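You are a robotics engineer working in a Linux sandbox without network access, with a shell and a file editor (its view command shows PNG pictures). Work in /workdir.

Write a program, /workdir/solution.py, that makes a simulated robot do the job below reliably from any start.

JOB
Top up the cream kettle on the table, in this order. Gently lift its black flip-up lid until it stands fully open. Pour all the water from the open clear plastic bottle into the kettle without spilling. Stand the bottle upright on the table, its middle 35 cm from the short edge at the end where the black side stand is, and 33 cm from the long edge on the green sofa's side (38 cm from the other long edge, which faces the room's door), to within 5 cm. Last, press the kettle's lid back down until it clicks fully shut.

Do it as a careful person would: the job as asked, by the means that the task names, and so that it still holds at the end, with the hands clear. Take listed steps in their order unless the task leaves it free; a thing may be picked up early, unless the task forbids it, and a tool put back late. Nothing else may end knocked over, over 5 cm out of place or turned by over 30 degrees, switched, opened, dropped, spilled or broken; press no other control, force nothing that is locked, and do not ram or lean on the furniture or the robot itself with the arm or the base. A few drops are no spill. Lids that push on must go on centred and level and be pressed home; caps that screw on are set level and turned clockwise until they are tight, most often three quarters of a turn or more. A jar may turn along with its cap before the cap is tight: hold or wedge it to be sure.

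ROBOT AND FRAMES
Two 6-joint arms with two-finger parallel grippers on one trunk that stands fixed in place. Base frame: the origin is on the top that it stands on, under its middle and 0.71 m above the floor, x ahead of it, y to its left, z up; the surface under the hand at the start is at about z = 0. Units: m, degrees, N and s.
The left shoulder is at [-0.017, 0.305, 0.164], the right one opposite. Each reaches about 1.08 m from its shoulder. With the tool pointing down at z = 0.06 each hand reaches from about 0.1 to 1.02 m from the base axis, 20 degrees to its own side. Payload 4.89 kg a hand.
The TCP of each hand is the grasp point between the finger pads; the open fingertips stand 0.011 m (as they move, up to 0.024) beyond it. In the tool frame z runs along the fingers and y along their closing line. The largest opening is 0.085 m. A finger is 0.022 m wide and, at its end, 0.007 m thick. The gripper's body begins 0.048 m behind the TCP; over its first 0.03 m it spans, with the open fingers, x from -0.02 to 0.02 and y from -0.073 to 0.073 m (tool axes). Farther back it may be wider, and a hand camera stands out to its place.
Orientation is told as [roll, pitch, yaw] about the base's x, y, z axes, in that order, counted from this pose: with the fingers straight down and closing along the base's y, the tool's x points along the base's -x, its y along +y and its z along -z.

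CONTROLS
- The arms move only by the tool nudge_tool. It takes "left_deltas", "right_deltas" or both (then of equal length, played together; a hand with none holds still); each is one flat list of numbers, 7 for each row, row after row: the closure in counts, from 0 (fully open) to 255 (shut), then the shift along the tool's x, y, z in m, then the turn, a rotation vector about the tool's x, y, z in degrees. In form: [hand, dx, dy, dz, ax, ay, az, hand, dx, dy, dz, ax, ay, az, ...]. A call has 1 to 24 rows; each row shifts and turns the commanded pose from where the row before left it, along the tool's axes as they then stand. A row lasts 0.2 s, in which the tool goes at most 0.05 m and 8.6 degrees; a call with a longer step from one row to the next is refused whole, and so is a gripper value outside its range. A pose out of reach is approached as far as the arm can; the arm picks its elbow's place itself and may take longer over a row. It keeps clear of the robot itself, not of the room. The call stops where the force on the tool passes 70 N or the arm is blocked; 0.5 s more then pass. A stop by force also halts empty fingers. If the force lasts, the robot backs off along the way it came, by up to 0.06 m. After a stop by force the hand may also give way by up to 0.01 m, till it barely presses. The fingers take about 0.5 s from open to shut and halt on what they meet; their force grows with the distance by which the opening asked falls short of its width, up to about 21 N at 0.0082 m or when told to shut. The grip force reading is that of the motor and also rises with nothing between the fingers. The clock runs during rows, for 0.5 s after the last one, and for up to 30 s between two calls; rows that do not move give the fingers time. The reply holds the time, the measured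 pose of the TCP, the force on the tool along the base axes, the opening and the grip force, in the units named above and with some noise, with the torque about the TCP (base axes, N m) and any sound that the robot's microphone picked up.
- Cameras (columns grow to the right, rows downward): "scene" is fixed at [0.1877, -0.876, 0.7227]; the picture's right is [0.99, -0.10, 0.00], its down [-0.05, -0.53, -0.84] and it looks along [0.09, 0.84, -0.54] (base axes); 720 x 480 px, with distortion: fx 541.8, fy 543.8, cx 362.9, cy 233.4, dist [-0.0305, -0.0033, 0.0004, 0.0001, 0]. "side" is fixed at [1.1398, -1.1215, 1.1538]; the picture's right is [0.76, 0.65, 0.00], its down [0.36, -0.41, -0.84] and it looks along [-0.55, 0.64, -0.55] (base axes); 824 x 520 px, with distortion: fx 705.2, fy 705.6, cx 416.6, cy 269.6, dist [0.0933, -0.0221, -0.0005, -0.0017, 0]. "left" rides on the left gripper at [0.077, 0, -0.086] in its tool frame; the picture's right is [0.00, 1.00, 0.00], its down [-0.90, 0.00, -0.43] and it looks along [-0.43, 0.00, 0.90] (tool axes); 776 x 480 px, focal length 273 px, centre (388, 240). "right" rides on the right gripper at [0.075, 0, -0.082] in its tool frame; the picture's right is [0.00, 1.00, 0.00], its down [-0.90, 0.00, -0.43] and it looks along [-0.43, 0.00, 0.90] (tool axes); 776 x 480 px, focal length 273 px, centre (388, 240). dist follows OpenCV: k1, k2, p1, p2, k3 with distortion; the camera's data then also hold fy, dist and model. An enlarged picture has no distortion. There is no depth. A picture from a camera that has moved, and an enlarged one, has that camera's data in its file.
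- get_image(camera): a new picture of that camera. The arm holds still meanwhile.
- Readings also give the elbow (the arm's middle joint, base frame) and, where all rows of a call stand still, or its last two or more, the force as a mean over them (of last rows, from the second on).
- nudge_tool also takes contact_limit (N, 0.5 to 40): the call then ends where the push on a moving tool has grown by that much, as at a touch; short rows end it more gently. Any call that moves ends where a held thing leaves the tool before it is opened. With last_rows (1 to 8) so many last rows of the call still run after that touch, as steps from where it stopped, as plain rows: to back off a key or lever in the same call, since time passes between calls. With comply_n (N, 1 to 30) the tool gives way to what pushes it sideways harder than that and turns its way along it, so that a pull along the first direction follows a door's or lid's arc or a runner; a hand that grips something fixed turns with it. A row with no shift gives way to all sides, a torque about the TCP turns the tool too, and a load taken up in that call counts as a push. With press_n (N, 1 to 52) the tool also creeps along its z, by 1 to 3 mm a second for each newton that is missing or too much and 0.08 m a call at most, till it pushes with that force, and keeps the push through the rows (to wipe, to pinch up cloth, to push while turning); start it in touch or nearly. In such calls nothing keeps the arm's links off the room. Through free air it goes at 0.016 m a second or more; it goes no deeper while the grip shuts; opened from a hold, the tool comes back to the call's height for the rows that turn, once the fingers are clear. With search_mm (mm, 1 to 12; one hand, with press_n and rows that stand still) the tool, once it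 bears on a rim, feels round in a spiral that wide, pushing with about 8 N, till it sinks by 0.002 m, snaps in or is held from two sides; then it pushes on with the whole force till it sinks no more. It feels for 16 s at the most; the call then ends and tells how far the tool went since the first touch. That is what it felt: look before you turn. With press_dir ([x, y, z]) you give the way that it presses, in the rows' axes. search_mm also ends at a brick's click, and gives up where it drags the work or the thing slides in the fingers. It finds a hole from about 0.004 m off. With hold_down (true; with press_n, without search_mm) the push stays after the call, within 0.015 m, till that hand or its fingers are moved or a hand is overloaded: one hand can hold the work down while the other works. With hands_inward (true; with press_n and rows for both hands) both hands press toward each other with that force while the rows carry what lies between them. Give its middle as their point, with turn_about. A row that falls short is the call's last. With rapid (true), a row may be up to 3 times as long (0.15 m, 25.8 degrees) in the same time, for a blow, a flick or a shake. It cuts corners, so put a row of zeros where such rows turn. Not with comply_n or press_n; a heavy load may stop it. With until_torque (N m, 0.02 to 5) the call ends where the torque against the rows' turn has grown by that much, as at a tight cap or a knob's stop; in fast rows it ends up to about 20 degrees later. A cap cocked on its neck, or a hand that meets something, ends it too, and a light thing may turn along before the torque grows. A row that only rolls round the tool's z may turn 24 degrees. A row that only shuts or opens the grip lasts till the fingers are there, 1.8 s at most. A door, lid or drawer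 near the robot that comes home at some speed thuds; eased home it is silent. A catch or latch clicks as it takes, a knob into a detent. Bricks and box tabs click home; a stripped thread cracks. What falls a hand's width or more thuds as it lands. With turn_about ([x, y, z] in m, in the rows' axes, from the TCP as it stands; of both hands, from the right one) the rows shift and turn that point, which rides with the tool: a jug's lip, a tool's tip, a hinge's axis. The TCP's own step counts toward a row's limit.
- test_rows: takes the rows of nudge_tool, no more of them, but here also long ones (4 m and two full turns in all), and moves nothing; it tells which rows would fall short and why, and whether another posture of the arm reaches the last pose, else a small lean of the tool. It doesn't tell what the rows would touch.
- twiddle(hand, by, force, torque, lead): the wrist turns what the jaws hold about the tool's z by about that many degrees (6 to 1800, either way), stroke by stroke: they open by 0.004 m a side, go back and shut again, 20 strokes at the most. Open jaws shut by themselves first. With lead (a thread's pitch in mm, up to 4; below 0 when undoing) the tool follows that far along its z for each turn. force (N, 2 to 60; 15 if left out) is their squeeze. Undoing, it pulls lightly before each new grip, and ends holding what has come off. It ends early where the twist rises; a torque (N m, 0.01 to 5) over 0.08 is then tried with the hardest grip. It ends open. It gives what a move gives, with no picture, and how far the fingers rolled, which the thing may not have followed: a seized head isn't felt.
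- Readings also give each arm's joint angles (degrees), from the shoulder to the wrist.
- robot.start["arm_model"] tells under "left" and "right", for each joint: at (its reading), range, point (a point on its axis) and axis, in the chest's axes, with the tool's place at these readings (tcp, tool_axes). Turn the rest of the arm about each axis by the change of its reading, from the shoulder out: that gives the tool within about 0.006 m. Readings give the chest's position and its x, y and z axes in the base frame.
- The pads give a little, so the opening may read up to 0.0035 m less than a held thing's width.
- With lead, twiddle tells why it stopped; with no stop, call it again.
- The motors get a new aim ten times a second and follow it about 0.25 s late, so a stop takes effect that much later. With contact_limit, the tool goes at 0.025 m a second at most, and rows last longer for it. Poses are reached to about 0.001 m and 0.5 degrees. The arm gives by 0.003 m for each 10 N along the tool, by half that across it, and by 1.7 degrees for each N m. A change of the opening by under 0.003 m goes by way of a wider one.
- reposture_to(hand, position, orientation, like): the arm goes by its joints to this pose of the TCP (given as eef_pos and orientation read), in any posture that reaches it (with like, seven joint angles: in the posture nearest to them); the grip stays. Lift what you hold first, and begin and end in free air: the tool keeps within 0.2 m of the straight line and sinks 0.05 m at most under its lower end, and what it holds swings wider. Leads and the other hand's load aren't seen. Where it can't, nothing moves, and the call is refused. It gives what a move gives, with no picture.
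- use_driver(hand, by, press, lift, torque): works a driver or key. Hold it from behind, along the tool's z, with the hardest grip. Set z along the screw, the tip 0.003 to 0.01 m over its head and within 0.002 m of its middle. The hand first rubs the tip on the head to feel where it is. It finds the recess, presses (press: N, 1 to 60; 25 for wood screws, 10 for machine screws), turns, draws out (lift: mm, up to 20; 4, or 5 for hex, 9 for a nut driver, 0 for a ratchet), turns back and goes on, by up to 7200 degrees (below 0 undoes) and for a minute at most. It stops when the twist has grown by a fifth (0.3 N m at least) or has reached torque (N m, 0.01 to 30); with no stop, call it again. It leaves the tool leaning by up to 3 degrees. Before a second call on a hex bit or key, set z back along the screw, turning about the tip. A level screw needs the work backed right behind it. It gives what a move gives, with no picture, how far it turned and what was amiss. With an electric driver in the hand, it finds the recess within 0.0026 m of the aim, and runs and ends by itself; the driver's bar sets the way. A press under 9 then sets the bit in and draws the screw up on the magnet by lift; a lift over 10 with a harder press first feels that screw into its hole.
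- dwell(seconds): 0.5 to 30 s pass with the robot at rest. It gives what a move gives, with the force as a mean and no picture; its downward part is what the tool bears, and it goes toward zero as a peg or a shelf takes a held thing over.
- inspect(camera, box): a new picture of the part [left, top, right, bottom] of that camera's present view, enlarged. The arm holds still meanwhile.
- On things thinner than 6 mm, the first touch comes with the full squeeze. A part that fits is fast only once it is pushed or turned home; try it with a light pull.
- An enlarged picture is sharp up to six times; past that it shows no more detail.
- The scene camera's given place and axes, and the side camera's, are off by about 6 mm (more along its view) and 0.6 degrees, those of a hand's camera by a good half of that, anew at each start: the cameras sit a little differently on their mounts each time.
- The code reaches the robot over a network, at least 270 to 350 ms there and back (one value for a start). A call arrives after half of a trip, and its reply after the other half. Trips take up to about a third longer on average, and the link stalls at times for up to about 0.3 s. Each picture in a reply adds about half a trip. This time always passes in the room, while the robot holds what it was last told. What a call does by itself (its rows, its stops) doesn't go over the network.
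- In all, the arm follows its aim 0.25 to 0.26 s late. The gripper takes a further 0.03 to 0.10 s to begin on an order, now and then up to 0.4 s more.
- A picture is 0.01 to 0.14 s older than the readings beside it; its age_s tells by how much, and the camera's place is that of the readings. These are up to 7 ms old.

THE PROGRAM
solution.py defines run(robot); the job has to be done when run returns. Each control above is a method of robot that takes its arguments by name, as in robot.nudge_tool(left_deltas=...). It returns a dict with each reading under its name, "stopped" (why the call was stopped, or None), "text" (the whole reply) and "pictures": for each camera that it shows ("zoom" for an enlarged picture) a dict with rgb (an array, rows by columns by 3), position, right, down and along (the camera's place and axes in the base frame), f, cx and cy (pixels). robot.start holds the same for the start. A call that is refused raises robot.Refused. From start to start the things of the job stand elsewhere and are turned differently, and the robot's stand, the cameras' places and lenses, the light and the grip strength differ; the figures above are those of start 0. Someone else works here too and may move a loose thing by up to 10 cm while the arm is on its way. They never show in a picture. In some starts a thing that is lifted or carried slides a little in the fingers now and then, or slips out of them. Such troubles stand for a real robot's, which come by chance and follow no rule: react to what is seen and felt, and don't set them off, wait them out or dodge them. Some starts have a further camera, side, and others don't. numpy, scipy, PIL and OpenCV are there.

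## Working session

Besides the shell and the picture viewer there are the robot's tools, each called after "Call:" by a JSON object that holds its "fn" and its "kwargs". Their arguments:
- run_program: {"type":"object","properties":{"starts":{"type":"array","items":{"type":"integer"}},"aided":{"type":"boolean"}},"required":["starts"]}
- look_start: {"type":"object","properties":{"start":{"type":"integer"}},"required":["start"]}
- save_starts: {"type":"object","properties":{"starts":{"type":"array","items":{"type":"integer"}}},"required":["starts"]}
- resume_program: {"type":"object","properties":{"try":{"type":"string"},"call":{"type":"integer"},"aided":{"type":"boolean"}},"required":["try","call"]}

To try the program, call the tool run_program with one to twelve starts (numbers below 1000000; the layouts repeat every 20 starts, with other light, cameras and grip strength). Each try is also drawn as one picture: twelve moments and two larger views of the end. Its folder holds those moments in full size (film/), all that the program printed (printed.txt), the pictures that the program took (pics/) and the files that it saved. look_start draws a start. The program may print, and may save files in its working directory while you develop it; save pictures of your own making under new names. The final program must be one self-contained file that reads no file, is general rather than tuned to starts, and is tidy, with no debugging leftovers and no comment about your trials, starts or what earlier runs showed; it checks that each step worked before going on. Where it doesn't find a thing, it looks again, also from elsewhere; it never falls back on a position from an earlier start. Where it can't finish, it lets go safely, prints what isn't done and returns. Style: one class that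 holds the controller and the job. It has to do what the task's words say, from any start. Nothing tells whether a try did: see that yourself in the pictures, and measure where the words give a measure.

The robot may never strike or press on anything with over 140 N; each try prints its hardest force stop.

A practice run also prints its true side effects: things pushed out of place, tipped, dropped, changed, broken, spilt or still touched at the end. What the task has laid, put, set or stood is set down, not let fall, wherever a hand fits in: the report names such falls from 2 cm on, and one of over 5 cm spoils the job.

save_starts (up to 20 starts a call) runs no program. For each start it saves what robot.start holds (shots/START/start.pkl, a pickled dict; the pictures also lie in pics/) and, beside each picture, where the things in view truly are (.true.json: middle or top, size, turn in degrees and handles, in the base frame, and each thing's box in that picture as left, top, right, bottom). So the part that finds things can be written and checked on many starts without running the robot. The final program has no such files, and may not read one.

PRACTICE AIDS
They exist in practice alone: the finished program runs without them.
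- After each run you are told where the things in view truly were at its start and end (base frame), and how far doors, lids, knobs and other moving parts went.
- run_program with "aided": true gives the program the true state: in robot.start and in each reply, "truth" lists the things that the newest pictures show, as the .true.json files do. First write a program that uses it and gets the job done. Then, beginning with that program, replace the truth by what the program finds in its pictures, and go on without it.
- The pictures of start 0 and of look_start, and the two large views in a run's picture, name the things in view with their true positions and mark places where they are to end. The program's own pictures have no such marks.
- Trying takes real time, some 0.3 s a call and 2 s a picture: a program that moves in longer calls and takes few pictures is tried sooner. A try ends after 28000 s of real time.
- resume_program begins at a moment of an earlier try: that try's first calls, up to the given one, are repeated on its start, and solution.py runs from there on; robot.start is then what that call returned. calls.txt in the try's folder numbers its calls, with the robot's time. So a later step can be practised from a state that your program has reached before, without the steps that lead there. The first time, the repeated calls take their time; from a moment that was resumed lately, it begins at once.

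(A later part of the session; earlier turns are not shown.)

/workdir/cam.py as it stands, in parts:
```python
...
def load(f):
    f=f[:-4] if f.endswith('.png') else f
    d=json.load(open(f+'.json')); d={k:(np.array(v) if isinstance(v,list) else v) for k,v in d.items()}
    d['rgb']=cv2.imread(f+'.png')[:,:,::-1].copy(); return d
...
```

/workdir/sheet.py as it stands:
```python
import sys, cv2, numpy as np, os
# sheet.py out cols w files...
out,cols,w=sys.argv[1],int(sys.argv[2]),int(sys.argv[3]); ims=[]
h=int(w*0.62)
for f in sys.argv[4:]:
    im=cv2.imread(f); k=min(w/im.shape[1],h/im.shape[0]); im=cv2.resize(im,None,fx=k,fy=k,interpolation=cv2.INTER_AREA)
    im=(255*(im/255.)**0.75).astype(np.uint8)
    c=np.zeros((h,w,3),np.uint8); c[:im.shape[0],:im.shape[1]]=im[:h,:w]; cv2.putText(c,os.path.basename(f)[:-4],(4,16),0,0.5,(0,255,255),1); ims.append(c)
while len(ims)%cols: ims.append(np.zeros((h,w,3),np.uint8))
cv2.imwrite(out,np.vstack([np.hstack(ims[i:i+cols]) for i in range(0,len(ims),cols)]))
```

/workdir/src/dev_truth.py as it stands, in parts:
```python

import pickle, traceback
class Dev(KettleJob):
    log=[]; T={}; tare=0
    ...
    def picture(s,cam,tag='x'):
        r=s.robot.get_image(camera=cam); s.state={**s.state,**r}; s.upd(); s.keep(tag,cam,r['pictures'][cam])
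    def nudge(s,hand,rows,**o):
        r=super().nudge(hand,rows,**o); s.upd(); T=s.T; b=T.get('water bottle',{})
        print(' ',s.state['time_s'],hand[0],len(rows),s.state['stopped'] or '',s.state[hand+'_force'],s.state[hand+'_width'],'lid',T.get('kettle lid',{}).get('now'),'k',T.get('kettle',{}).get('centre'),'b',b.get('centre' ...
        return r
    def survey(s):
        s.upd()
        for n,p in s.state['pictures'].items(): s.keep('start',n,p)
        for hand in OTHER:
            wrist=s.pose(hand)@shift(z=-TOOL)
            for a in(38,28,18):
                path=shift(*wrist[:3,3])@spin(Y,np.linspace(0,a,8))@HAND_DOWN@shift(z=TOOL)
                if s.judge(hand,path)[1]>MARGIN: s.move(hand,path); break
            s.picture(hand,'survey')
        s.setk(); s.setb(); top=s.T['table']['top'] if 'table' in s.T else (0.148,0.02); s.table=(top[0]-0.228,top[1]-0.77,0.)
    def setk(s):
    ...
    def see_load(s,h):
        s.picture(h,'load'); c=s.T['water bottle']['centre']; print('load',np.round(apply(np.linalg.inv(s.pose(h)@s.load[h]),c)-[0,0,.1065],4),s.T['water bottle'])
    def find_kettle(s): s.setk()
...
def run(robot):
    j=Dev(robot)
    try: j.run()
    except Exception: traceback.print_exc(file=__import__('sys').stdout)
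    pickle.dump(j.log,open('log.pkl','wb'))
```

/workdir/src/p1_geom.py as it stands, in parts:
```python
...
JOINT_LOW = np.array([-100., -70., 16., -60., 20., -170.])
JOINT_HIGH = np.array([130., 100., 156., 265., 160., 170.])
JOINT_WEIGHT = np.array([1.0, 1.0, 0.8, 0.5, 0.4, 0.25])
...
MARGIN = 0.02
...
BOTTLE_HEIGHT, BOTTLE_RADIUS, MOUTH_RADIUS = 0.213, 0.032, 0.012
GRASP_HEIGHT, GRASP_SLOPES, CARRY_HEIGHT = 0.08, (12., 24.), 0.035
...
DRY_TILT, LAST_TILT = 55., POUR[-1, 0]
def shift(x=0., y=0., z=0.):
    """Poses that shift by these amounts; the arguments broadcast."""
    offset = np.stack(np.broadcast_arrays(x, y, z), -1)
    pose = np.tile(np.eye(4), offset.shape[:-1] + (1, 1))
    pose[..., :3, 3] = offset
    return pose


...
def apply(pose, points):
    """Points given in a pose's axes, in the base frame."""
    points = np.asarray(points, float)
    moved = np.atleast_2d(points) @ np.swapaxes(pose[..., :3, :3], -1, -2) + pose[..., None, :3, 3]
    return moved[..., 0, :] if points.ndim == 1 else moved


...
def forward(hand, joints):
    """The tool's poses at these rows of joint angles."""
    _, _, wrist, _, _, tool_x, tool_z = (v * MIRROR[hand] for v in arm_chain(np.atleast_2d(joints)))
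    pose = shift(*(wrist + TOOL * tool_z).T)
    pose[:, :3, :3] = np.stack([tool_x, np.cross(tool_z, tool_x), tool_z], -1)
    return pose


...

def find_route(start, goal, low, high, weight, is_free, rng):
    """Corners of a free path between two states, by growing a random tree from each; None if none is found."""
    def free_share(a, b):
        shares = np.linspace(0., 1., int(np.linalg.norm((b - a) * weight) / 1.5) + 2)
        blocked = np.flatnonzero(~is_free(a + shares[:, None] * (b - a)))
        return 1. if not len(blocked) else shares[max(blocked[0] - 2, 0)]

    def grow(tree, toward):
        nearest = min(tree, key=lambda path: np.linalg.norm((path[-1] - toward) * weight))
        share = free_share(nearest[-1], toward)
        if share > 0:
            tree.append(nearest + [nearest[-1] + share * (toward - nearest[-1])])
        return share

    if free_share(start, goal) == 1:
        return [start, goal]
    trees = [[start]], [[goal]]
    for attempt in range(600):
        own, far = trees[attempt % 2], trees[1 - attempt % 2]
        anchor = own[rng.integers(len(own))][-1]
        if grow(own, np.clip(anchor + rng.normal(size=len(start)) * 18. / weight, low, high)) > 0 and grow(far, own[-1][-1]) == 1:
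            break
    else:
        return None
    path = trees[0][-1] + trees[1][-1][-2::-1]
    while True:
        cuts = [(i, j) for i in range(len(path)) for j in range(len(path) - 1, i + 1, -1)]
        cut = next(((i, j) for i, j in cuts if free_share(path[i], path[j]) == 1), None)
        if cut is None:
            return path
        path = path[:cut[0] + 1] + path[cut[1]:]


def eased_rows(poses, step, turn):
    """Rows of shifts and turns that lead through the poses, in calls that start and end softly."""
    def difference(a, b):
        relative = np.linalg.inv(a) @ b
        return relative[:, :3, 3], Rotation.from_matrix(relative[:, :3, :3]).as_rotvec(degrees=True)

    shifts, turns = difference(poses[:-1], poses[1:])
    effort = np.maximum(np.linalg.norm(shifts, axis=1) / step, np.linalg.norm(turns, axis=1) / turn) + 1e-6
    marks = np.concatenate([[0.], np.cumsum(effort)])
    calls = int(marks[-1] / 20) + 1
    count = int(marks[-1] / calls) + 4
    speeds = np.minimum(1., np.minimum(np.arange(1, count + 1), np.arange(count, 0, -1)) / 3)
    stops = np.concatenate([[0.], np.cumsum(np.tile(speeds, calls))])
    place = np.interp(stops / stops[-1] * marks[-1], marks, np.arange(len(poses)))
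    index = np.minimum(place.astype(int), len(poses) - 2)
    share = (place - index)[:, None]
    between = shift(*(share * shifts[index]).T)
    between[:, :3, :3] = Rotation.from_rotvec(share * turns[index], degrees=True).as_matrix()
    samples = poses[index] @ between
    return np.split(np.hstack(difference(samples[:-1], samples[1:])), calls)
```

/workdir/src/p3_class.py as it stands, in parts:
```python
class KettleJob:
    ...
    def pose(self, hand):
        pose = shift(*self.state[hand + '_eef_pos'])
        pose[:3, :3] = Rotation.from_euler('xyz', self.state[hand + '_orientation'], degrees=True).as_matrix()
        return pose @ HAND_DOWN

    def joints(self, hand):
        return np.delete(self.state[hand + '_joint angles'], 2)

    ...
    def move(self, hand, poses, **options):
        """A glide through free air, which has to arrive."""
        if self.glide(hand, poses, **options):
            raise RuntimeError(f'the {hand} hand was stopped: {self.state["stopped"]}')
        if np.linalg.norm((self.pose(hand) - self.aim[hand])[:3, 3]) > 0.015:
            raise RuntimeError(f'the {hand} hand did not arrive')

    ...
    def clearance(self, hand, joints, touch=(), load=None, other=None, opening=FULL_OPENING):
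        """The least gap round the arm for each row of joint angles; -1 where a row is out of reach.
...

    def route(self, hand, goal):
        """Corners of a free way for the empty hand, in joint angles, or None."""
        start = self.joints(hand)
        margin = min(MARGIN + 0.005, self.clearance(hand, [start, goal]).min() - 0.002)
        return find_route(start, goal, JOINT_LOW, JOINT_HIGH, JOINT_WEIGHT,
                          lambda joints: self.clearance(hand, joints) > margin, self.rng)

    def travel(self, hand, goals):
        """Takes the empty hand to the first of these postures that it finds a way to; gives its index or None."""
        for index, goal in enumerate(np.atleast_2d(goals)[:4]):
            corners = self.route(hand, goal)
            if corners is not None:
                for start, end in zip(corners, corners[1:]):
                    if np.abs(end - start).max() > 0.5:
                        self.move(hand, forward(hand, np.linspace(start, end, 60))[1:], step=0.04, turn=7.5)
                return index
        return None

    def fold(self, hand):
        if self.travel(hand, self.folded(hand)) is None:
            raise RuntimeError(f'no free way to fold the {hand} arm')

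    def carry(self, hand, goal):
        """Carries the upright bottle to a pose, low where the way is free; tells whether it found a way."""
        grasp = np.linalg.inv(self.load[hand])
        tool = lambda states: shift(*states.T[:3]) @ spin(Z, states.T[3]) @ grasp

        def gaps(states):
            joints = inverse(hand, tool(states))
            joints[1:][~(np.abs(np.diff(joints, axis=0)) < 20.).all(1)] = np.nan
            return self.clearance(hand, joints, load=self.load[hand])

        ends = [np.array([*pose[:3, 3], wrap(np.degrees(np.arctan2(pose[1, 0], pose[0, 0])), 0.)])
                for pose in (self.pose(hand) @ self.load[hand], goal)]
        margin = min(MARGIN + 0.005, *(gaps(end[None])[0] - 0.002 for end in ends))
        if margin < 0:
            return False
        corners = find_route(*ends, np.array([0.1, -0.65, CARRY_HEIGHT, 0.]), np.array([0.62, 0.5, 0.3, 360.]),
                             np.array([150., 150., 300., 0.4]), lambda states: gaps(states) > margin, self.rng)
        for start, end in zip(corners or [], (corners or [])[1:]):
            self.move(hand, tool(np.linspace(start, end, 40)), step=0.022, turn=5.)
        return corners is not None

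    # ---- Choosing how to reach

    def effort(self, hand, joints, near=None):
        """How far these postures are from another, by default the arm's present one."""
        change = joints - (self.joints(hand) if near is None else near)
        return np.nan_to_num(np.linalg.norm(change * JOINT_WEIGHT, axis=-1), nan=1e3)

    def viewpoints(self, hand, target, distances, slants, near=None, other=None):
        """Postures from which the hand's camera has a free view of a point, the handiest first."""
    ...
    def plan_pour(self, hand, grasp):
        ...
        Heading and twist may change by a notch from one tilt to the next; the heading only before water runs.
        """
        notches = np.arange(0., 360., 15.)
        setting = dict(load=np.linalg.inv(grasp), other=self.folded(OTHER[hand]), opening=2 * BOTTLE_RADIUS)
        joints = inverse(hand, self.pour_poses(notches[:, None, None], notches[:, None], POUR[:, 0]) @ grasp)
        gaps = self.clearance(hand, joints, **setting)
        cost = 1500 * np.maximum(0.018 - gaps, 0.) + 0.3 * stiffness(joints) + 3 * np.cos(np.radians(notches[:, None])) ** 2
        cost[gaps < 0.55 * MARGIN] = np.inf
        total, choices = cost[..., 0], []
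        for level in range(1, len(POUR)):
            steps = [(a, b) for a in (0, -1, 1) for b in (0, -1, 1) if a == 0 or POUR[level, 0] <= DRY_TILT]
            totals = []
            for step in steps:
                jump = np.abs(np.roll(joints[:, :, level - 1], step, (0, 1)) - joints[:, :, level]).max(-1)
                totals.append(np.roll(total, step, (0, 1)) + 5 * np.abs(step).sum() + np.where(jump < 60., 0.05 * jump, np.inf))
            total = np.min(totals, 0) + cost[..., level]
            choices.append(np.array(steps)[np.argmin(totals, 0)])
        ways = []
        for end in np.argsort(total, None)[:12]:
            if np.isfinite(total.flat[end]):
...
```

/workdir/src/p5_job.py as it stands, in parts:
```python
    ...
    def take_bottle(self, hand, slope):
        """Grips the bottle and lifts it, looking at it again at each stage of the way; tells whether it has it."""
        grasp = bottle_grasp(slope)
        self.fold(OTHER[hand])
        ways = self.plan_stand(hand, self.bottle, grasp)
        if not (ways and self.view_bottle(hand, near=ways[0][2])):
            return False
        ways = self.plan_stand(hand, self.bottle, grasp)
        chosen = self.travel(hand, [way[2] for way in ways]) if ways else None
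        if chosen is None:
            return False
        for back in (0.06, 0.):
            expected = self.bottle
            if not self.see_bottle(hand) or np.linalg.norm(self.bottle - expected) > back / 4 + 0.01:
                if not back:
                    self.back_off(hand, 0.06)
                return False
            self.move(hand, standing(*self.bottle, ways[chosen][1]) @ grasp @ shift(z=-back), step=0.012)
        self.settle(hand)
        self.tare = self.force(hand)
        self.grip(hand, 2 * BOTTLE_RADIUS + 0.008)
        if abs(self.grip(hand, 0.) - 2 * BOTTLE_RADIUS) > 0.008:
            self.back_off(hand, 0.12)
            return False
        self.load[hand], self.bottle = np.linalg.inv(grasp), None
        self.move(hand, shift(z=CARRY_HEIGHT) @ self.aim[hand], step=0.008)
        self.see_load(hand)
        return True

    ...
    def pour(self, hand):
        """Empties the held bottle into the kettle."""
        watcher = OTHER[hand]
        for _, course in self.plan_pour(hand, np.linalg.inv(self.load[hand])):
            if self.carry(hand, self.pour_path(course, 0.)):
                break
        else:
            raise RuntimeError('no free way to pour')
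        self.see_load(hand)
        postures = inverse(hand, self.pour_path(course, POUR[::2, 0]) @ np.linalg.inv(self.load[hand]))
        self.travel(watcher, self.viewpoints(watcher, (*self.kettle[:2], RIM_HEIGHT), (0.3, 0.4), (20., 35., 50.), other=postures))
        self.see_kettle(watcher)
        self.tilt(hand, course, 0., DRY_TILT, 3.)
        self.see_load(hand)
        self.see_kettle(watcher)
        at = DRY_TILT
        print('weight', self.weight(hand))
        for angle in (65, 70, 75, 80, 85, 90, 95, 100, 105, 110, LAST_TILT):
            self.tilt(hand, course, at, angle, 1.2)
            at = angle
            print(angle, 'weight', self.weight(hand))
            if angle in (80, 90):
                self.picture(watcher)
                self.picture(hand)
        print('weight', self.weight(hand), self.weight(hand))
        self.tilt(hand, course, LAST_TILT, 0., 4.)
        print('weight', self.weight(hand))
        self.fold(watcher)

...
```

```bash
cd /workdir
sed -e 's/k \[0.276, -0.055, 0.098\]//; s/b \[0.512, -0.226, 0.107\] 0//' runs/004_start1/printed.txt | head -104 | cut -c1-170
```

```text
  3.0 l 10  [-0.2, -0.8, 0.5] 0.0853 lid -0.0   
  5.9 r 8  [0.1, 0.0, 0.9] 0.0852 lid -0.0   
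  8.9 r 7  [-0.1, -0.1, -0.6] 0.0852 lid -0.0   
  11.9 l 11  [-0.1, -0.5, 0.7] 0.0853 lid -0.0   
  14.9 l 8  [-0.2, 0.0, 0.6] 0.0853 lid -0.0   
  17.5 l 6  [-0.4, -0.6, 0.1] 0.0507 lid -0.0   
  19.1 l 4  [0.2, -0.4, -0.8] 0.0507 lid -0.0   
  20.7 l 3  [-4.8, 1.5, 1.0] 0.0235 lid 0.0   
  22.7 l 6  [-2.8, -0.9, 0.4] 0.0235 lid 8.5   
  25.2 l 8  [-2.7, 0.1, 0.6] 0.0235 lid 22.8   
  27.8 l 9  [-0.5, 0.8, -0.5] 0.0235 lid 36.7   
  30.5 l 9  [0.2, 1.0, -2.3] 0.0235 lid 50.4   
  33.1 l 9  [-2.4, 0.9, 1.8] 0.0235 lid 64.1   
  35.5 l 8  [1.7, -2.1, -0.4] 0.0235 lid 76.1   
  37.6 l 6  [-4.1, -3.5, 3.9] 0.0235 lid 82.0 k [0.277, -0.054, 0.098]  
  39.8 l 3  [-0.2, -0.8, 0.2] 0.0853 lid 81.9   
  42.2 l 8  [0.5, -0.1, -0.2] 0.0853 lid 81.9   
pours {('left', 12.0): np.float64(34.896378172711216), ('left', 24.0): np.float64(33.85039948501246), ('right', 12.0): np.float64(5.620053877701897), ('right', 24.0): np.
  50.6 l 14  [-0.4, 0.1, -0.1] 0.0853 lid 81.9   
  55.3 r 18  [0.4, 0.3, 0.2] 0.0852 lid 81.9   
  58.5 r 9  [-0.3, 0.3, 0.3] 0.0852 lid 81.9   
  61.4 r 8  [-0.2, 0.3, -1.1] 0.0852 lid 81.9   
  64.6 r 9  [0.3, 0.5, 0.8] 0.0852 lid 81.9   
  66.2 r 4  [0.8, -0.2, 0.7] 0.0852 lid 81.9   
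  69.7 r 3  [0.4, 0.1, 0.3] 0.0718 lid 81.9   
  71.3 r 3  [-0.2, -0.5, 0.0] 0.0589 lid 81.9  b [0.511, -0.227, 0.107] 0 
  73.7 r 8  [-0.3, 0.3, -1.3] 0.0589 lid 81.9  b [0.51, -0.225, 0.142] 0 
load [ 0.0015 -0.0002  0.0005] {'name': 'water bottle', 'centre': [0.51, -0.225, 0.142], 'size': [0.064, 0.064, 0.213], 'yaw': -1.0, 'tilt': 1, 'foot_top_z': [0.035, 0.24
  80.8 r 14  [0.1, -0.4, -0.6] 0.0589 lid 81.9  b [0.328, -0.229, 0.268] 1 
  84.4 r 14  [0.2, -0.2, -1.9] 0.0589 lid 81.9  b [0.145, -0.234, 0.395] 1 
  87.6 r 12  [-0.7, 0.2, -1.0] 0.058 lid 81.9  b [0.098, -0.07, 0.407] 1 
  92.2 r 19  [0.1, -0.9, -1.7] 0.058 lid 81.9  b [0.106, -0.118, 0.224] 0 
load [ 0.0008  0.0004 -0.0001] {'name': 'water bottle', 'centre': [0.106, -0.118, 0.224], 'size': [0.064, 0.064, 0.213], 'yaw': 123.0, 'tilt': 0, 'foot_top_z': [0.118, 0.
  96.8 l 15  [-0.5, 0.1, 0.3] 0.0853 lid 81.9  b [0.106, -0.118, 0.224] 0 
  102.6 r 22  [0.4, 0.1, -1.1] 0.058 lid 81.9  b [0.137, -0.108, 0.227] 55 
load [ 0.0005 -0.0001  0.0006] {'name': 'water bottle', 'centre': [0.137, -0.108, 0.227], 'size': [0.064, 0.064, 0.213], 'yaw': 116.0, 'tilt': 55, 'foot_top_z': [0.133, 0
weight 1.45
  109.2 r 12  [-0.3, 0.2, -0.8] 0.058 lid 81.9  b [0.133, -0.108, 0.229] 65 
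65 weight 1.44
  113.9 r 8  [0.2, -0.3, -1.8] 0.058 lid 81.9  b [0.132, -0.111, 0.231] 71 
70 weight 1.38
  118.6 r 8  [-0.4, -0.9, -1.1] 0.058 lid 81.9  b [0.13, -0.11, 0.235] 75 
75 weight 1.3
  123.4 r 8  [-0.3, -0.2, -1.8] 0.058 lid 81.9  b [0.129, -0.11, 0.236] 80 
80 weight 1.3299999999999998
  129.2 r 8  [-0.3, 0.7, -1.1] 0.058 lid 81.9  b [0.129, -0.111, 0.24] 85 
85 weight 1.26
  133.9 r 8  [-0.1, -0.2, -1.6] 0.058 lid 81.9  b [0.129, -0.111, 0.244] 90 
90 weight 1.26
  139.8 r 8  [-0.1, 0.8, -1.3] 0.058 lid 81.9  b [0.131, -0.11, 0.25] 96 
95 weight 1.18
  144.5 r 8  [0.2, 0.2, -0.8] 0.058 lid 81.9  b [0.135, -0.109, 0.256] 100 
100 weight 0.58
  149.2 r 8  [-0.6, -0.2, -0.6] 0.058 lid 81.8  b [0.137, -0.109, 0.261] 105 
105 weight 0.11
  154.0 r 8  [-0.1, -0.7, 0.0] 0.058 lid 81.8  b [0.142, -0.107, 0.267] 111 
110 weight 0.21000000000000002
  159.9 r 14  [0.1, -0.5, 0.1] 0.058 lid 81.8  b [0.155, -0.103, 0.285] 122 
122.0 weight 0.09999999999999999
weight 0.11 0.09999999999999999
  171.5 r 19  [0.8, 1.4, -1.1] 0.0574 lid 81.8  b [0.135, -0.107, 0.229] 62 
  176.2 r 19  [0.8, 0.1, -0.9] 0.0574 lid 81.8  b [0.105, -0.115, 0.225] 1 
weight 0.2
  182.3 l 15  [-0.4, -0.3, 0.4] 0.0853 lid 81.8  b [0.105, -0.115, 0.225] 1 
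  192.7 r 13  [1.2, 0.1, 0.3] 0.0574 lid 81.8  b [0.125, -0.295, 0.326] 0 
  194.6 r 5  [0.7, -0.4, -1.0] 0.0574 lid 81.8  b [0.128, -0.329, 0.31] 0 
  197.2 r 9  [-1.0, -0.2, 0.0] 0.0574 lid 81.8  b [0.185, -0.4, 0.33] 0 
  200.4 r 12  [-0.3, -0.2, 0.0] 0.0574 lid 81.8  b [0.201, -0.4, 0.142] 0 
load [-0.0009  0.0001  0.0018] {'name': 'water bottle', 'centre': [0.201, -0.4, 0.143], 'size': [0.064, 0.064, 0.213], 'yaw': 15.0, 'tilt': 0, 'foot_top_z': [0.036, 0.249
  203.2 r 7  [-0.6, -0.7, 0.1] 0.0574 lid 81.8  b [0.201, -0.4, 0.12] 0 
  206.9 r 23 stopped in row 15 (right hand): the force on the tool changed by as much as was asked; the commanded pose now lies on the row's line, as far along as the too
  208.6 r 3  [0.0, -0.8, -1.4] 0.0703 lid 81.8  b [0.202, -0.4, 0.107] 0 
  210.4 r 3  [-0.2, -0.2, -0.6] 0.0853 lid 81.8  b [0.202, -0.4, 0.107] 0 
  213.6 r 12  [0.4, 0.0, -0.6] 0.0853 lid 81.8  b [0.202, -0.4, 0.107] 0 
  219.2 r 20  [-0.6, -0.1, 0.4] 0.0853 lid 81.8  b [0.202, -0.4, 0.107] 0 
  222.8 l 14  [-0.4, -0.1, -0.4] 0.0853 lid 81.8  b [0.202, -0.4, 0.107] 0 
  225.8 l 8  [-0.5, 0.2, 0.6] 0.0853 lid 81.8  b [0.202, -0.4, 0.107] 0 
  228.5 l 7  [0.4, -0.5, 0.2] 0.0504 lid 81.8  b [0.202, -0.4, 0.107] 0 
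  230.2 l 4  [-0.5, -0.3, 0.5] 0.0504 lid 81.8  b [0.202, -0.4, 0.107] 0 
  231.8 l 3  [-1.0, 1.8, -0.5] 0.0239 lid 81.6  b [0.202, -0.4, 0.107] 0 
  234.4 l 9  [-0.1, 1.1, 0.2] 0.0239 lid 67.9  b [0.202, -0.4, 0.107] 0 
  237.1 l 9  [-1.8, 3.7, -0.7] 0.0239 lid 53.8  b [0.202, -0.4, 0.107] 0 
  239.7 l 9  [-1.0, -0.8, 0.3] 0.0239 lid 40.0  b [0.202, -0.4, 0.107] 0 
  242.3 l 9  [-0.6, -0.9, 0.7] 0.0239 lid 25.5  b [0.202, -0.4, 0.107] 0 
  244.8 l 8  [-0.1, 0.0, -0.3] 0.0239 lid 11.6  b [0.202, -0.4, 0.107] 0 
  246.8 l 6  [-0.1, 0.5, 0.1] 0.0239 lid 4.7  b [0.202, -0.4, 0.107] 0 
  248.6 l 5  [3.5, 0.5, -0.1] 0.0239 lid -0.0  b [0.202, -0.4, 0.107] 0 ['heard: click']
  250.2 l 3  [1.0, -0.3, -0.3] 0.0498 lid -0.0  b [0.202, -0.4, 0.107] 0 
  252.2 l 6  [0.5, 0.4, 0.3] 0.0498 lid -0.0  b [0.202, -0.4, 0.107] 0 
  253.9 l 3  [0.0, -0.6, 0.2] 0.0002 lid -0.0  b [0.202, -0.4, 0.107] 0 
  257.7 l 15  [0.3, -0.1, 0.0] 0.0002 lid -0.0  b [0.202, -0.4, 0.107] 0 
  261.0 l 15 stopped in row 12 (left hand): the force on the tool changed by as much as was asked; the commanded pose now lies on the row's line, as far along as the tool
  263.6 l 9  [-0.5, 0.1, 1.0] 0.0002 lid -0.0  b [0.202, -0.4, 0.107] 0 
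  265.6 l 3  [-0.1, 0.6, -0.4] 0.0852 lid -0.0  b [0.202, -0.4, 0.107] 0 
  270.2 l 15  [-0.1, 0.1, 0.2] 0.0852 lid -0.0  b [0.202, -0.4, 0.107] 0 
  271.9 r 4  [0.3, 0.4, 0.8] 0.0853 lid -0.0  b [0.202, -0.4, 0.107] 0 
```

```bash
cd /workdir
python3 sheet.py v/a.jpg 4 470 $(ls runs/004_start1/pics/*.png | tail -n +5)
```

```text
(no output)
```

View /workdir/v/a.jpg

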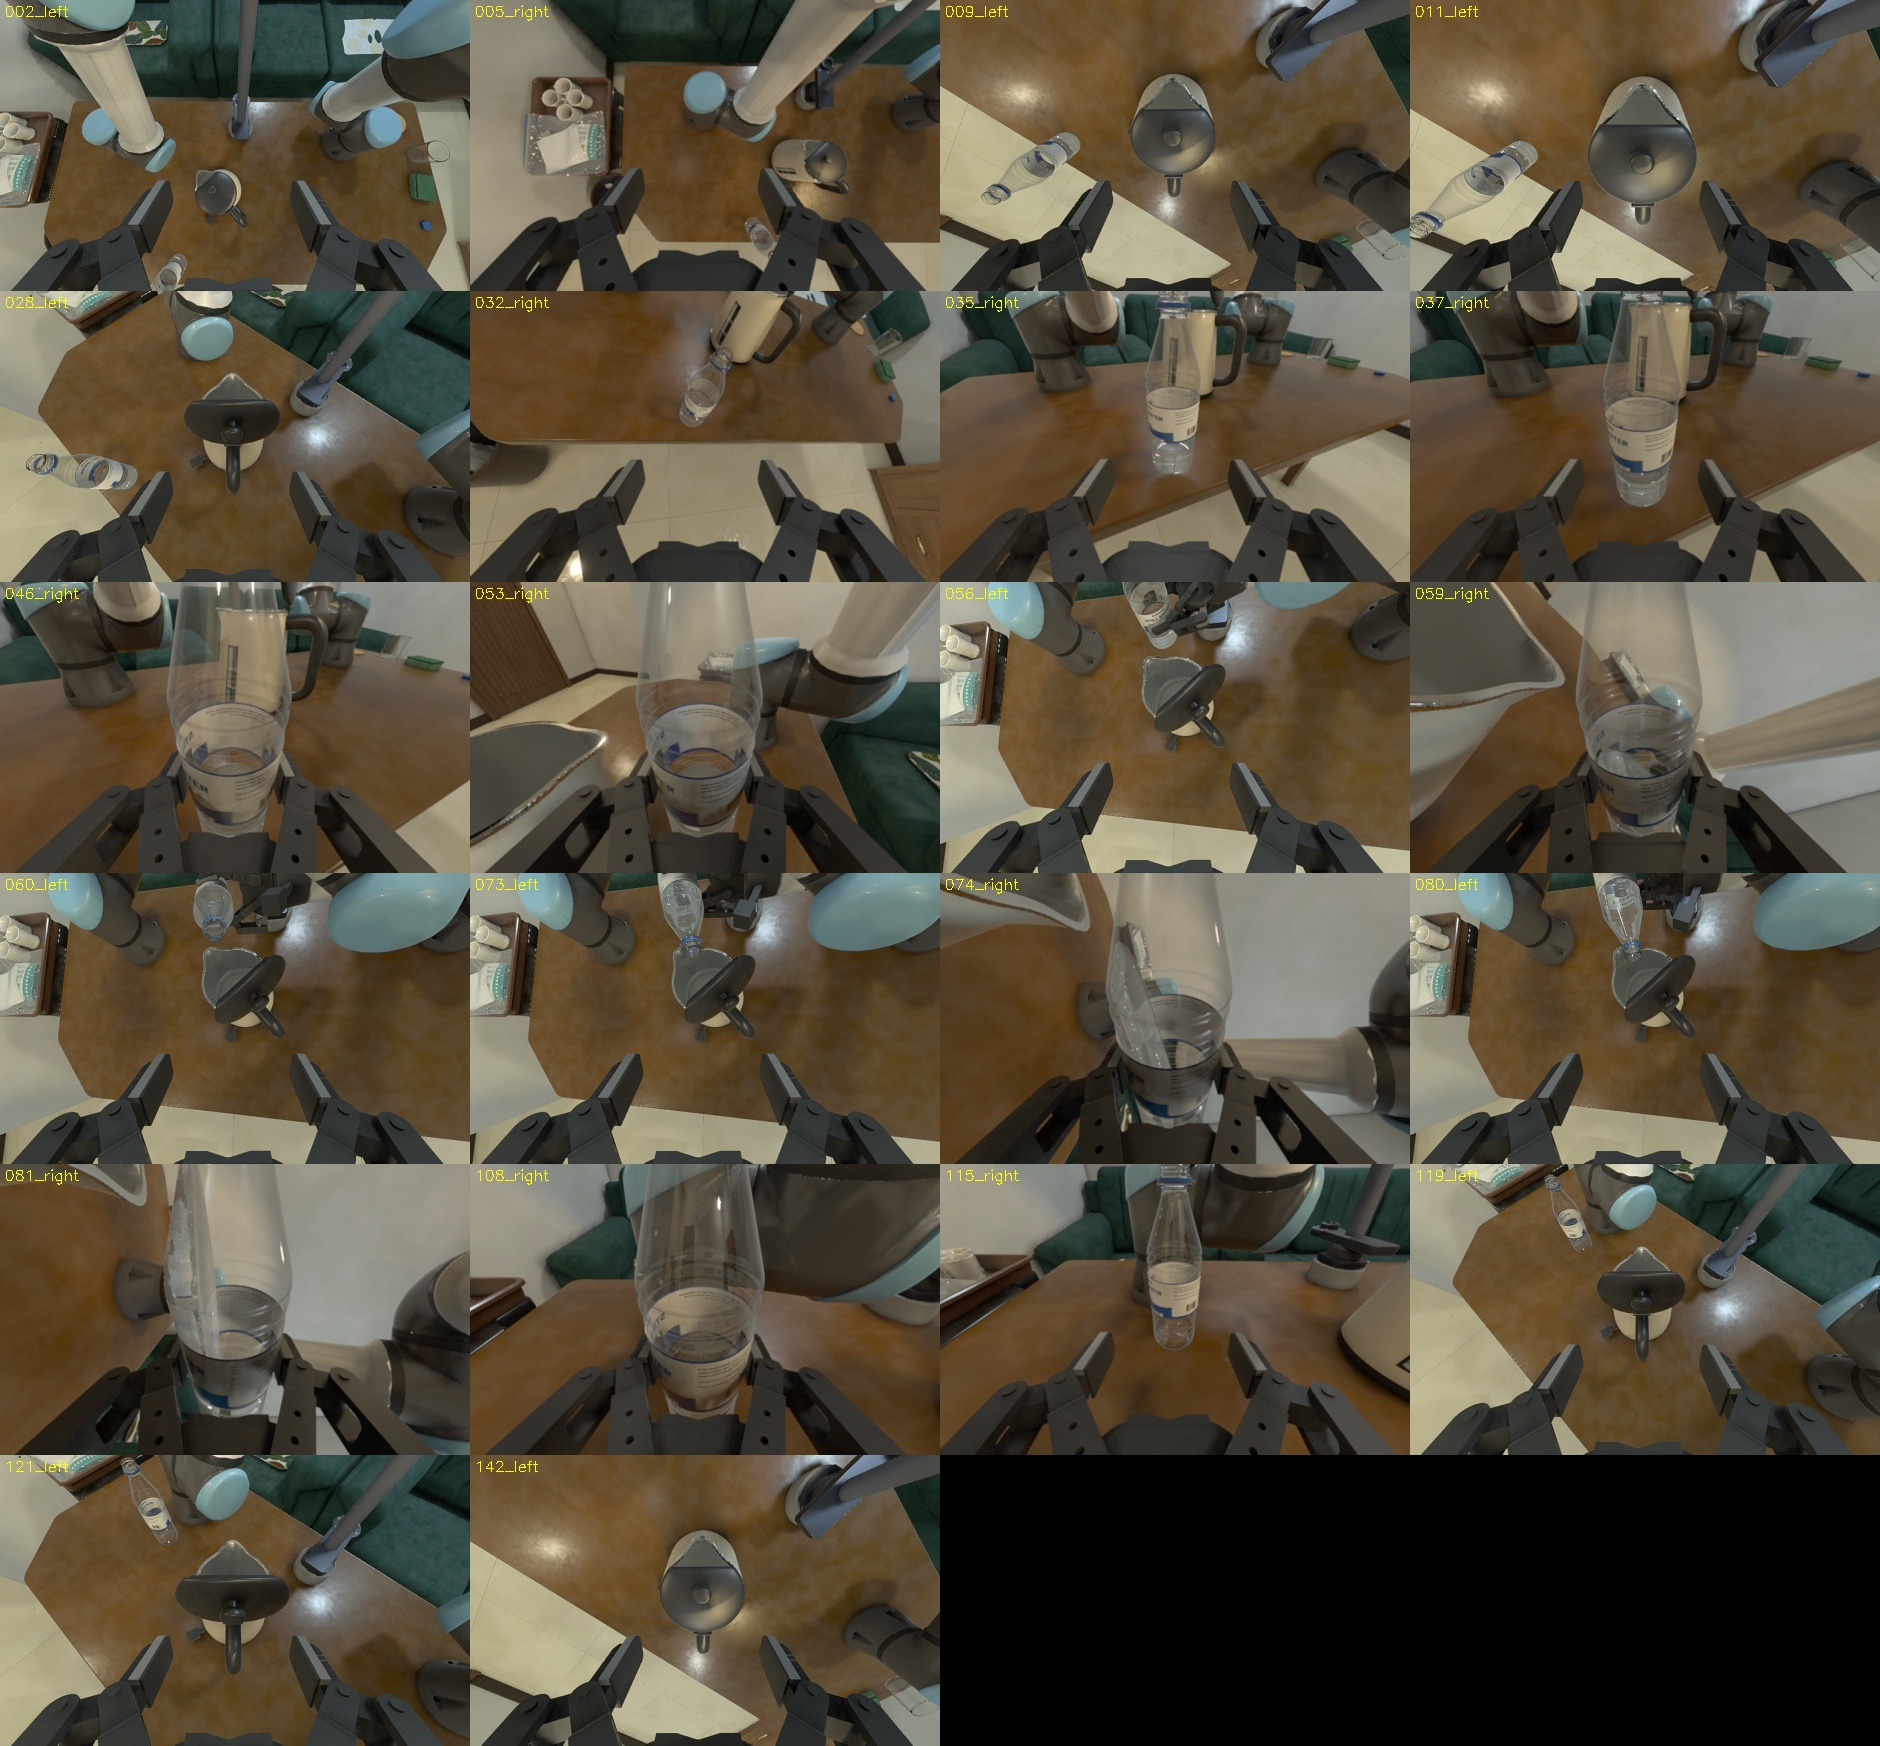

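```bash
cd /workdir; python3 - <<'E'
s=open('src/p1_geom.py').read()
a=s.index('def find_route'); b=s.index('def eased_rows')
s=s[:a]+'''def find_route(start, goal, low, high, weight, is_free, rng):
    """A short free path between two states, as closely spaced states; None if none is found.

    A random tree grows from each end till the two meet; then the path is straightened.
    """
    def line(a, b):
        return np.linspace(a, b, int(np.linalg.norm((b - a) * weight) / 1.5) + 2)

    def grow(tree, toward):
        nearest = min(tree, key=lambda path: np.linalg.norm((path[-1] - toward) * weight))
        states = line(nearest[-1], toward)
        blocked = np.flatnonzero(~is_free(states))
        reached = states[1:max(blocked[0] - 1, 0)] if len(blocked) else states[1:]
        if len(reached):
            tree.append(np.vstack([nearest, reached]))
        return len(reached) > 0, len(blocked) == 0

    def connect():
        trees = [start[None]], [goal[None]]
        for attempt in range(500):
            own, far = trees[attempt % 2], trees[1 - attempt % 2]
            toward = own[rng.integers(len(own))][-1] + rng.normal(size=len(start)) * 18. / weight
            if grow(own, np.clip(toward, low, high))[0] and grow(far, own[-1][-1])[1]:
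                return straighten(np.vstack([trees[0][-1], trees[1][-1][-2::-1]]))
        return None

    def straighten(path):
        for _ in range(70):
            first, last = np.sort(rng.choice(len(path), 2, replace=False))
            cut = line(path[first], path[last])
            if len(cut) < last - first + 1 and is_free(cut).all():
                path = np.vstack([path[:first], cut, path[last + 1:]])
        return path

    if is_free(line(start, goal)).all():
        return line(start, goal)
    path = connect()
    return path if path is None else min((way for way in (path, connect(), connect()) if way is not None), key=len)


'''+s[b:]
open('src/p1_geom.py','w').write(s)
s=open('src/p3_class.py').read()
a=s.index('    def route('); b=s.index('    def fold(')
s=s[:a]+'''    def travel(self, hand, goals):
        """Takes the empty hand to the first of these postures that it finds a way to; gives its index or None."""
        start = self.joints(hand)
        for index, goal in enumerate(np.reshape(goals, (-1, 6))[:4]):
            if np.abs(goal - start).max() < 1.:
                return index
            margin = min(MARGIN + 0.005, self.clearance(hand, [start, goal]).min() - 0.002)
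            path = find_route(start, goal, JOINT_LOW, JOINT_HIGH, JOINT_WEIGHT,
                              lambda joints: self.clearance(hand, joints) > margin, self.rng)
            if path is not None:
                self.move(hand, forward(hand, path[1:]), step=0.035, turn=7.5)
                return index
        return None

'''+s[b:]
a=s.index('        corners = find_route(*ends'); b=s.index('    # ---- Choosing how')
s=s[:a]+'''        path = find_route(*ends, np.array([0.1, -0.65, CARRY_HEIGHT, 0.]), np.array([0.62, 0.5, 0.3, 360.]),
                          np.array([150., 150., 250., 0.4]), lambda states: gaps(states) > margin, self.rng)
        if path is not None:
            self.move(hand, tool(path), step=0.022, turn=5.)
        return path is not None

'''+s[b:]
s=s.replace('''        total, choices = cost[..., 0], []
''','''        total, choices = cost[..., 0], []
        if self.load[hand] is not None:
            total = total + 0.25 * self.effort(hand, joints[:, :, 0])
''')
open('src/p3_class.py','w').write(s)
s=open('src/p5_job.py').read()
s=s.replace("(65, 70, 75, 80, 85, 90, 95, 100, 105, 110, LAST_TILT)","(75, 85, 95, 105, LAST_TILT)").replace("if angle in (80, 90):\n                self.picture(watcher)\n","if angle in (85,):\n").replace("2 * BOTTLE_RADIUS) > 0.008","0.059) > 0.008")
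open('src/p5_job.py','w').write(s)
s=open('src/dev_truth.py').read()
s=s.replace("import pickle, traceback\n","import pickle, traceback, builtins\nTR=open('trace.txt','w')\ndef print(*a,**k): builtins.print(*a,file=TR,flush=True)\n")
s=s.replace("b.get('tilt'),","b.get('tilt'),'' if s.load[hand] is None else np.round(apply(np.linalg.inv(s.pose(hand)),b['centre'])*1000),")
s=s.replace("s.state['stopped'] or ''","(s.state['stopped'] or '')[:70]").replace("'chest','time_s')","'chest','time_s','stopped')")
s=s.replace("print('load',np.round(apply(np.linalg.inv(s.pose(h)@s.load[h]),c)-[0,0,.1065],4),s.T['water bottle'])","d=apply(np.linalg.inv(s.pose(h)@s.load[h]),c)-[0,0,.1065]; print('load',np.round(d,4),s.T['water bottle']); s.load[h]=s.load[h]@shift(*d)")
s=s.replace("for a in(38,28,18)","for a in(32,24,16)")
s=s.replace("top=s.T['table']['top'] if 'table' in s.T else (0.148,0.02); s.table=(top[0]-0.228,top[1]-0.77,0.)","print('table',s.T.get('table')); top=s.T['table']['top'] if 'table' in s.T else (0.148,0.02); s.table=(top[0]-0.228,top[1]-0.77,0.)")
s=s.replace("traceback.print_exc(file=__import__('sys').stdout)","traceback.print_exc(file=TR); builtins.print(traceback.format_exc()[-300:])")
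open('src/dev_truth.py','w').write(s)
E
cat src/p1_geom.py src/p3_class.py src/p5_job.py src/dev_truth.py > solution.py
```

```text
(no output)
```

Call:
{"fn": "run_program", "kwargs": {"starts": [0,2,3,4,5,6], "aided": true}}

```text
start 0: the program ran to its end; ended at 244 s after 94 calls; force stops 0; side effects: none; picture: runs/005_start0/film.png
truly, at the start (base frame, m): kettle lid middle [0.173, 0.017, 0.199], turned to -0.0 degrees (shut 0.0, open 82.0); water bottle middle [0.421, -0.324, 0.107], turned -52.0 degrees; kettle middle [0.188, -0.006, 0.098], turned -58.0 degrees
truly, at the end (base frame, m): kettle lid middle [0.174, 0.016, 0.199], turned to -0.0 degrees (shut 0.0, open 82.0); water bottle middle [0.251, -0.4, 0.107], turned -52.0 degrees; kettle middle [0.189, -0.008, 0.098], turned -56.0 degrees
truly, parts that move: kettle lid turns from 0 (shut) to 82 (open) degrees: -0 at the start, -0 to 82 on the way, -0 at the end; kettle switch turns from 0 (shut) to 14 (open) degrees: -0 at the start, -0 to -0 on the way, 0 at the end

start 2: the program ran to its end; ended at 231 s after 97 calls; force stops 0; side effects: none; picture: runs/005_start2/film.png
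truly, at the start (base frame, m): kettle lid middle [0.118, 0.125, 0.199], turned to -0.0 degrees (shut 0.0, open 82.0); water bottle middle [0.383, -0.026, 0.107], turned -95.0 degrees; kettle middle [0.143, 0.136, 0.098], turned 23.0 degrees; table top [0.148, 0.22, 0.0], turned 90.0 degrees
truly, at the end (base frame, m): kettle lid middle [0.118, 0.126, 0.199], turned to -0.0 degrees (shut 0.0, open 82.0); water bottle middle [0.249, -0.199, 0.107], turned -102.0 degrees; kettle middle [0.144, 0.137, 0.098], turned 23.0 degrees; table top [0.148, 0.22, 0.0], turned 90.0 degrees
truly, parts that move: kettle lid turns from 0 (shut) to 82 (open) degrees: -0 at the start, -0 to 82 on the way, -0 at the end; kettle switch turns from 0 (shut) to 14 (open) degrees: 0 at the start, 0 to 0 on the way, 0 at the end

start 3: the program ran to its end; ended at 217 s after 92 calls; force stops 0; side effects: none; picture: runs/005_start3/film.png
truly, at the start (base frame, m): kettle lid middle [0.184, -0.188, 0.199], turned to -0.0 degrees (shut 0.0, open 82.0); water bottle middle [0.393, -0.289, 0.107], turned 49.0 degrees; kettle middle [0.195, -0.162, 0.098], turned 69.0 degrees; table top [0.149, 0.02, 0.0], turned 90.0 degrees
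truly, at the end (base frame, m): kettle lid middle [0.184, -0.188, 0.199], turned to -0.0 degrees (shut 0.0, open 82.0); water bottle middle [0.247, -0.402, 0.107], turned 22.0 degrees; kettle middle [0.195, -0.162, 0.098], turned 69.0 degrees; table top [0.149, 0.02, 0.0], turned 90.0 degrees
truly, parts that move: kettle lid turns from 0 (shut) to 82 (open) degrees: -0 at the start, -0 to 82 on the way, -0 at the end; kettle switch turns from 0 (shut) to 14 (open) degrees: -0 at the start, -0 to -0 on the way, 0 at the end

start 4: the program ran to its end; ended at 230 s after 95 calls; force stops 0; side effects: none; picture: runs/005_start4/film.png
truly, at the start (base frame, m): kettle lid middle [0.199, -0.016, 0.199], turned to -0.0 degrees (shut 0.0, open 82.0); water bottle middle [0.434, 0.018, 0.107], turned -173.0 degrees; kettle middle [0.224, -0.004, 0.098], turned 27.0 degrees; table top [0.148, 0.22, 0.0], turned 90.0 degrees
truly, at the end (base frame, m): kettle lid middle [0.199, -0.016, 0.199], turned to -0.0 degrees (shut 0.0, open 82.0); water bottle middle [0.25, -0.2, 0.107], turned -161.0 degrees; kettle middle [0.224, -0.004, 0.098], turned 27.0 degrees; table top [0.148, 0.22, 0.0], turned 90.0 degrees
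truly, parts that move: kettle lid turns from 0 (shut) to 82 (open) degrees: -0 at the start, -0 to 82 on the way, -0 at the end; kettle switch turns from 0 (shut) to 14 (open) degrees: -0 at the start, -0 to -0 on the way, 0 at the end

start 5: the program ran to its end; ended at 226 s after 95 calls; force stops 0; side effects: none; picture: runs/005_start5/film.png
truly, at the start (base frame, m): kettle lid middle [0.224, -0.122, 0.199], turned to -0.0 degrees (shut 0.0, open 82.0); water bottle middle [0.576, -0.37, 0.107], turned -166.0 degrees; kettle middle [0.209, -0.099, 0.098], turned 124.0 degrees; table top [0.148, 0.02, 0.0], turned 90.0 degrees
truly, at the end (base frame, m): kettle lid middle [0.224, -0.122, 0.199], turned to -0.0 degrees (shut 0.0, open 82.0); water bottle middle [0.25, -0.401, 0.107], turned -112.0 degrees; kettle middle [0.209, -0.099, 0.098], turned 124.0 degrees; table top [0.148, 0.02, 0.0], turned 90.0 degrees
truly, parts that move: kettle lid turns from 0 (shut) to 82 (open) degrees: -0 at the start, -0 to 82 on the way, -0 at the end; kettle switch turns from 0 (shut) to 14 (open) degrees: -0 at the start, -0 to -0 on the way, 0 at the end

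start 6: the program ran to its end; ended at 244 s after 94 calls; force stops 0; side effects: none; picture: runs/005_start6/film.png
truly, at the start (base frame, m): kettle lid middle [0.191, -0.161, 0.199], turned to -0.0 degrees (shut 0.0, open 82.0); water bottle middle [0.562, -0.136, 0.107], turned -111.0 degrees; kettle middle [0.218, -0.152, 0.098], turned 20.0 degrees; table top [0.149, -0.03, 0.0], turned 90.0 degrees
truly, at the end (base frame, m): kettle lid middle [0.191, -0.161, 0.199], turned to -0.0 degrees (shut 0.0, open 82.0); water bottle middle [0.246, -0.456, 0.107], turned -30.0 degrees; kettle middle [0.218, -0.152, 0.098], turned 20.0 degrees; table top [0.149, -0.03, 0.0], turned 90.0 degrees
truly, parts that move: kettle lid turns from 0 (shut) to 82 (open) degrees: -0 at the start, -0 to 82 on the way, -0 at the end; kettle switch turns from 0 (shut) to 14 (open) degrees: -0 at the start, -0 to -0 on the way, 0 at the end
```

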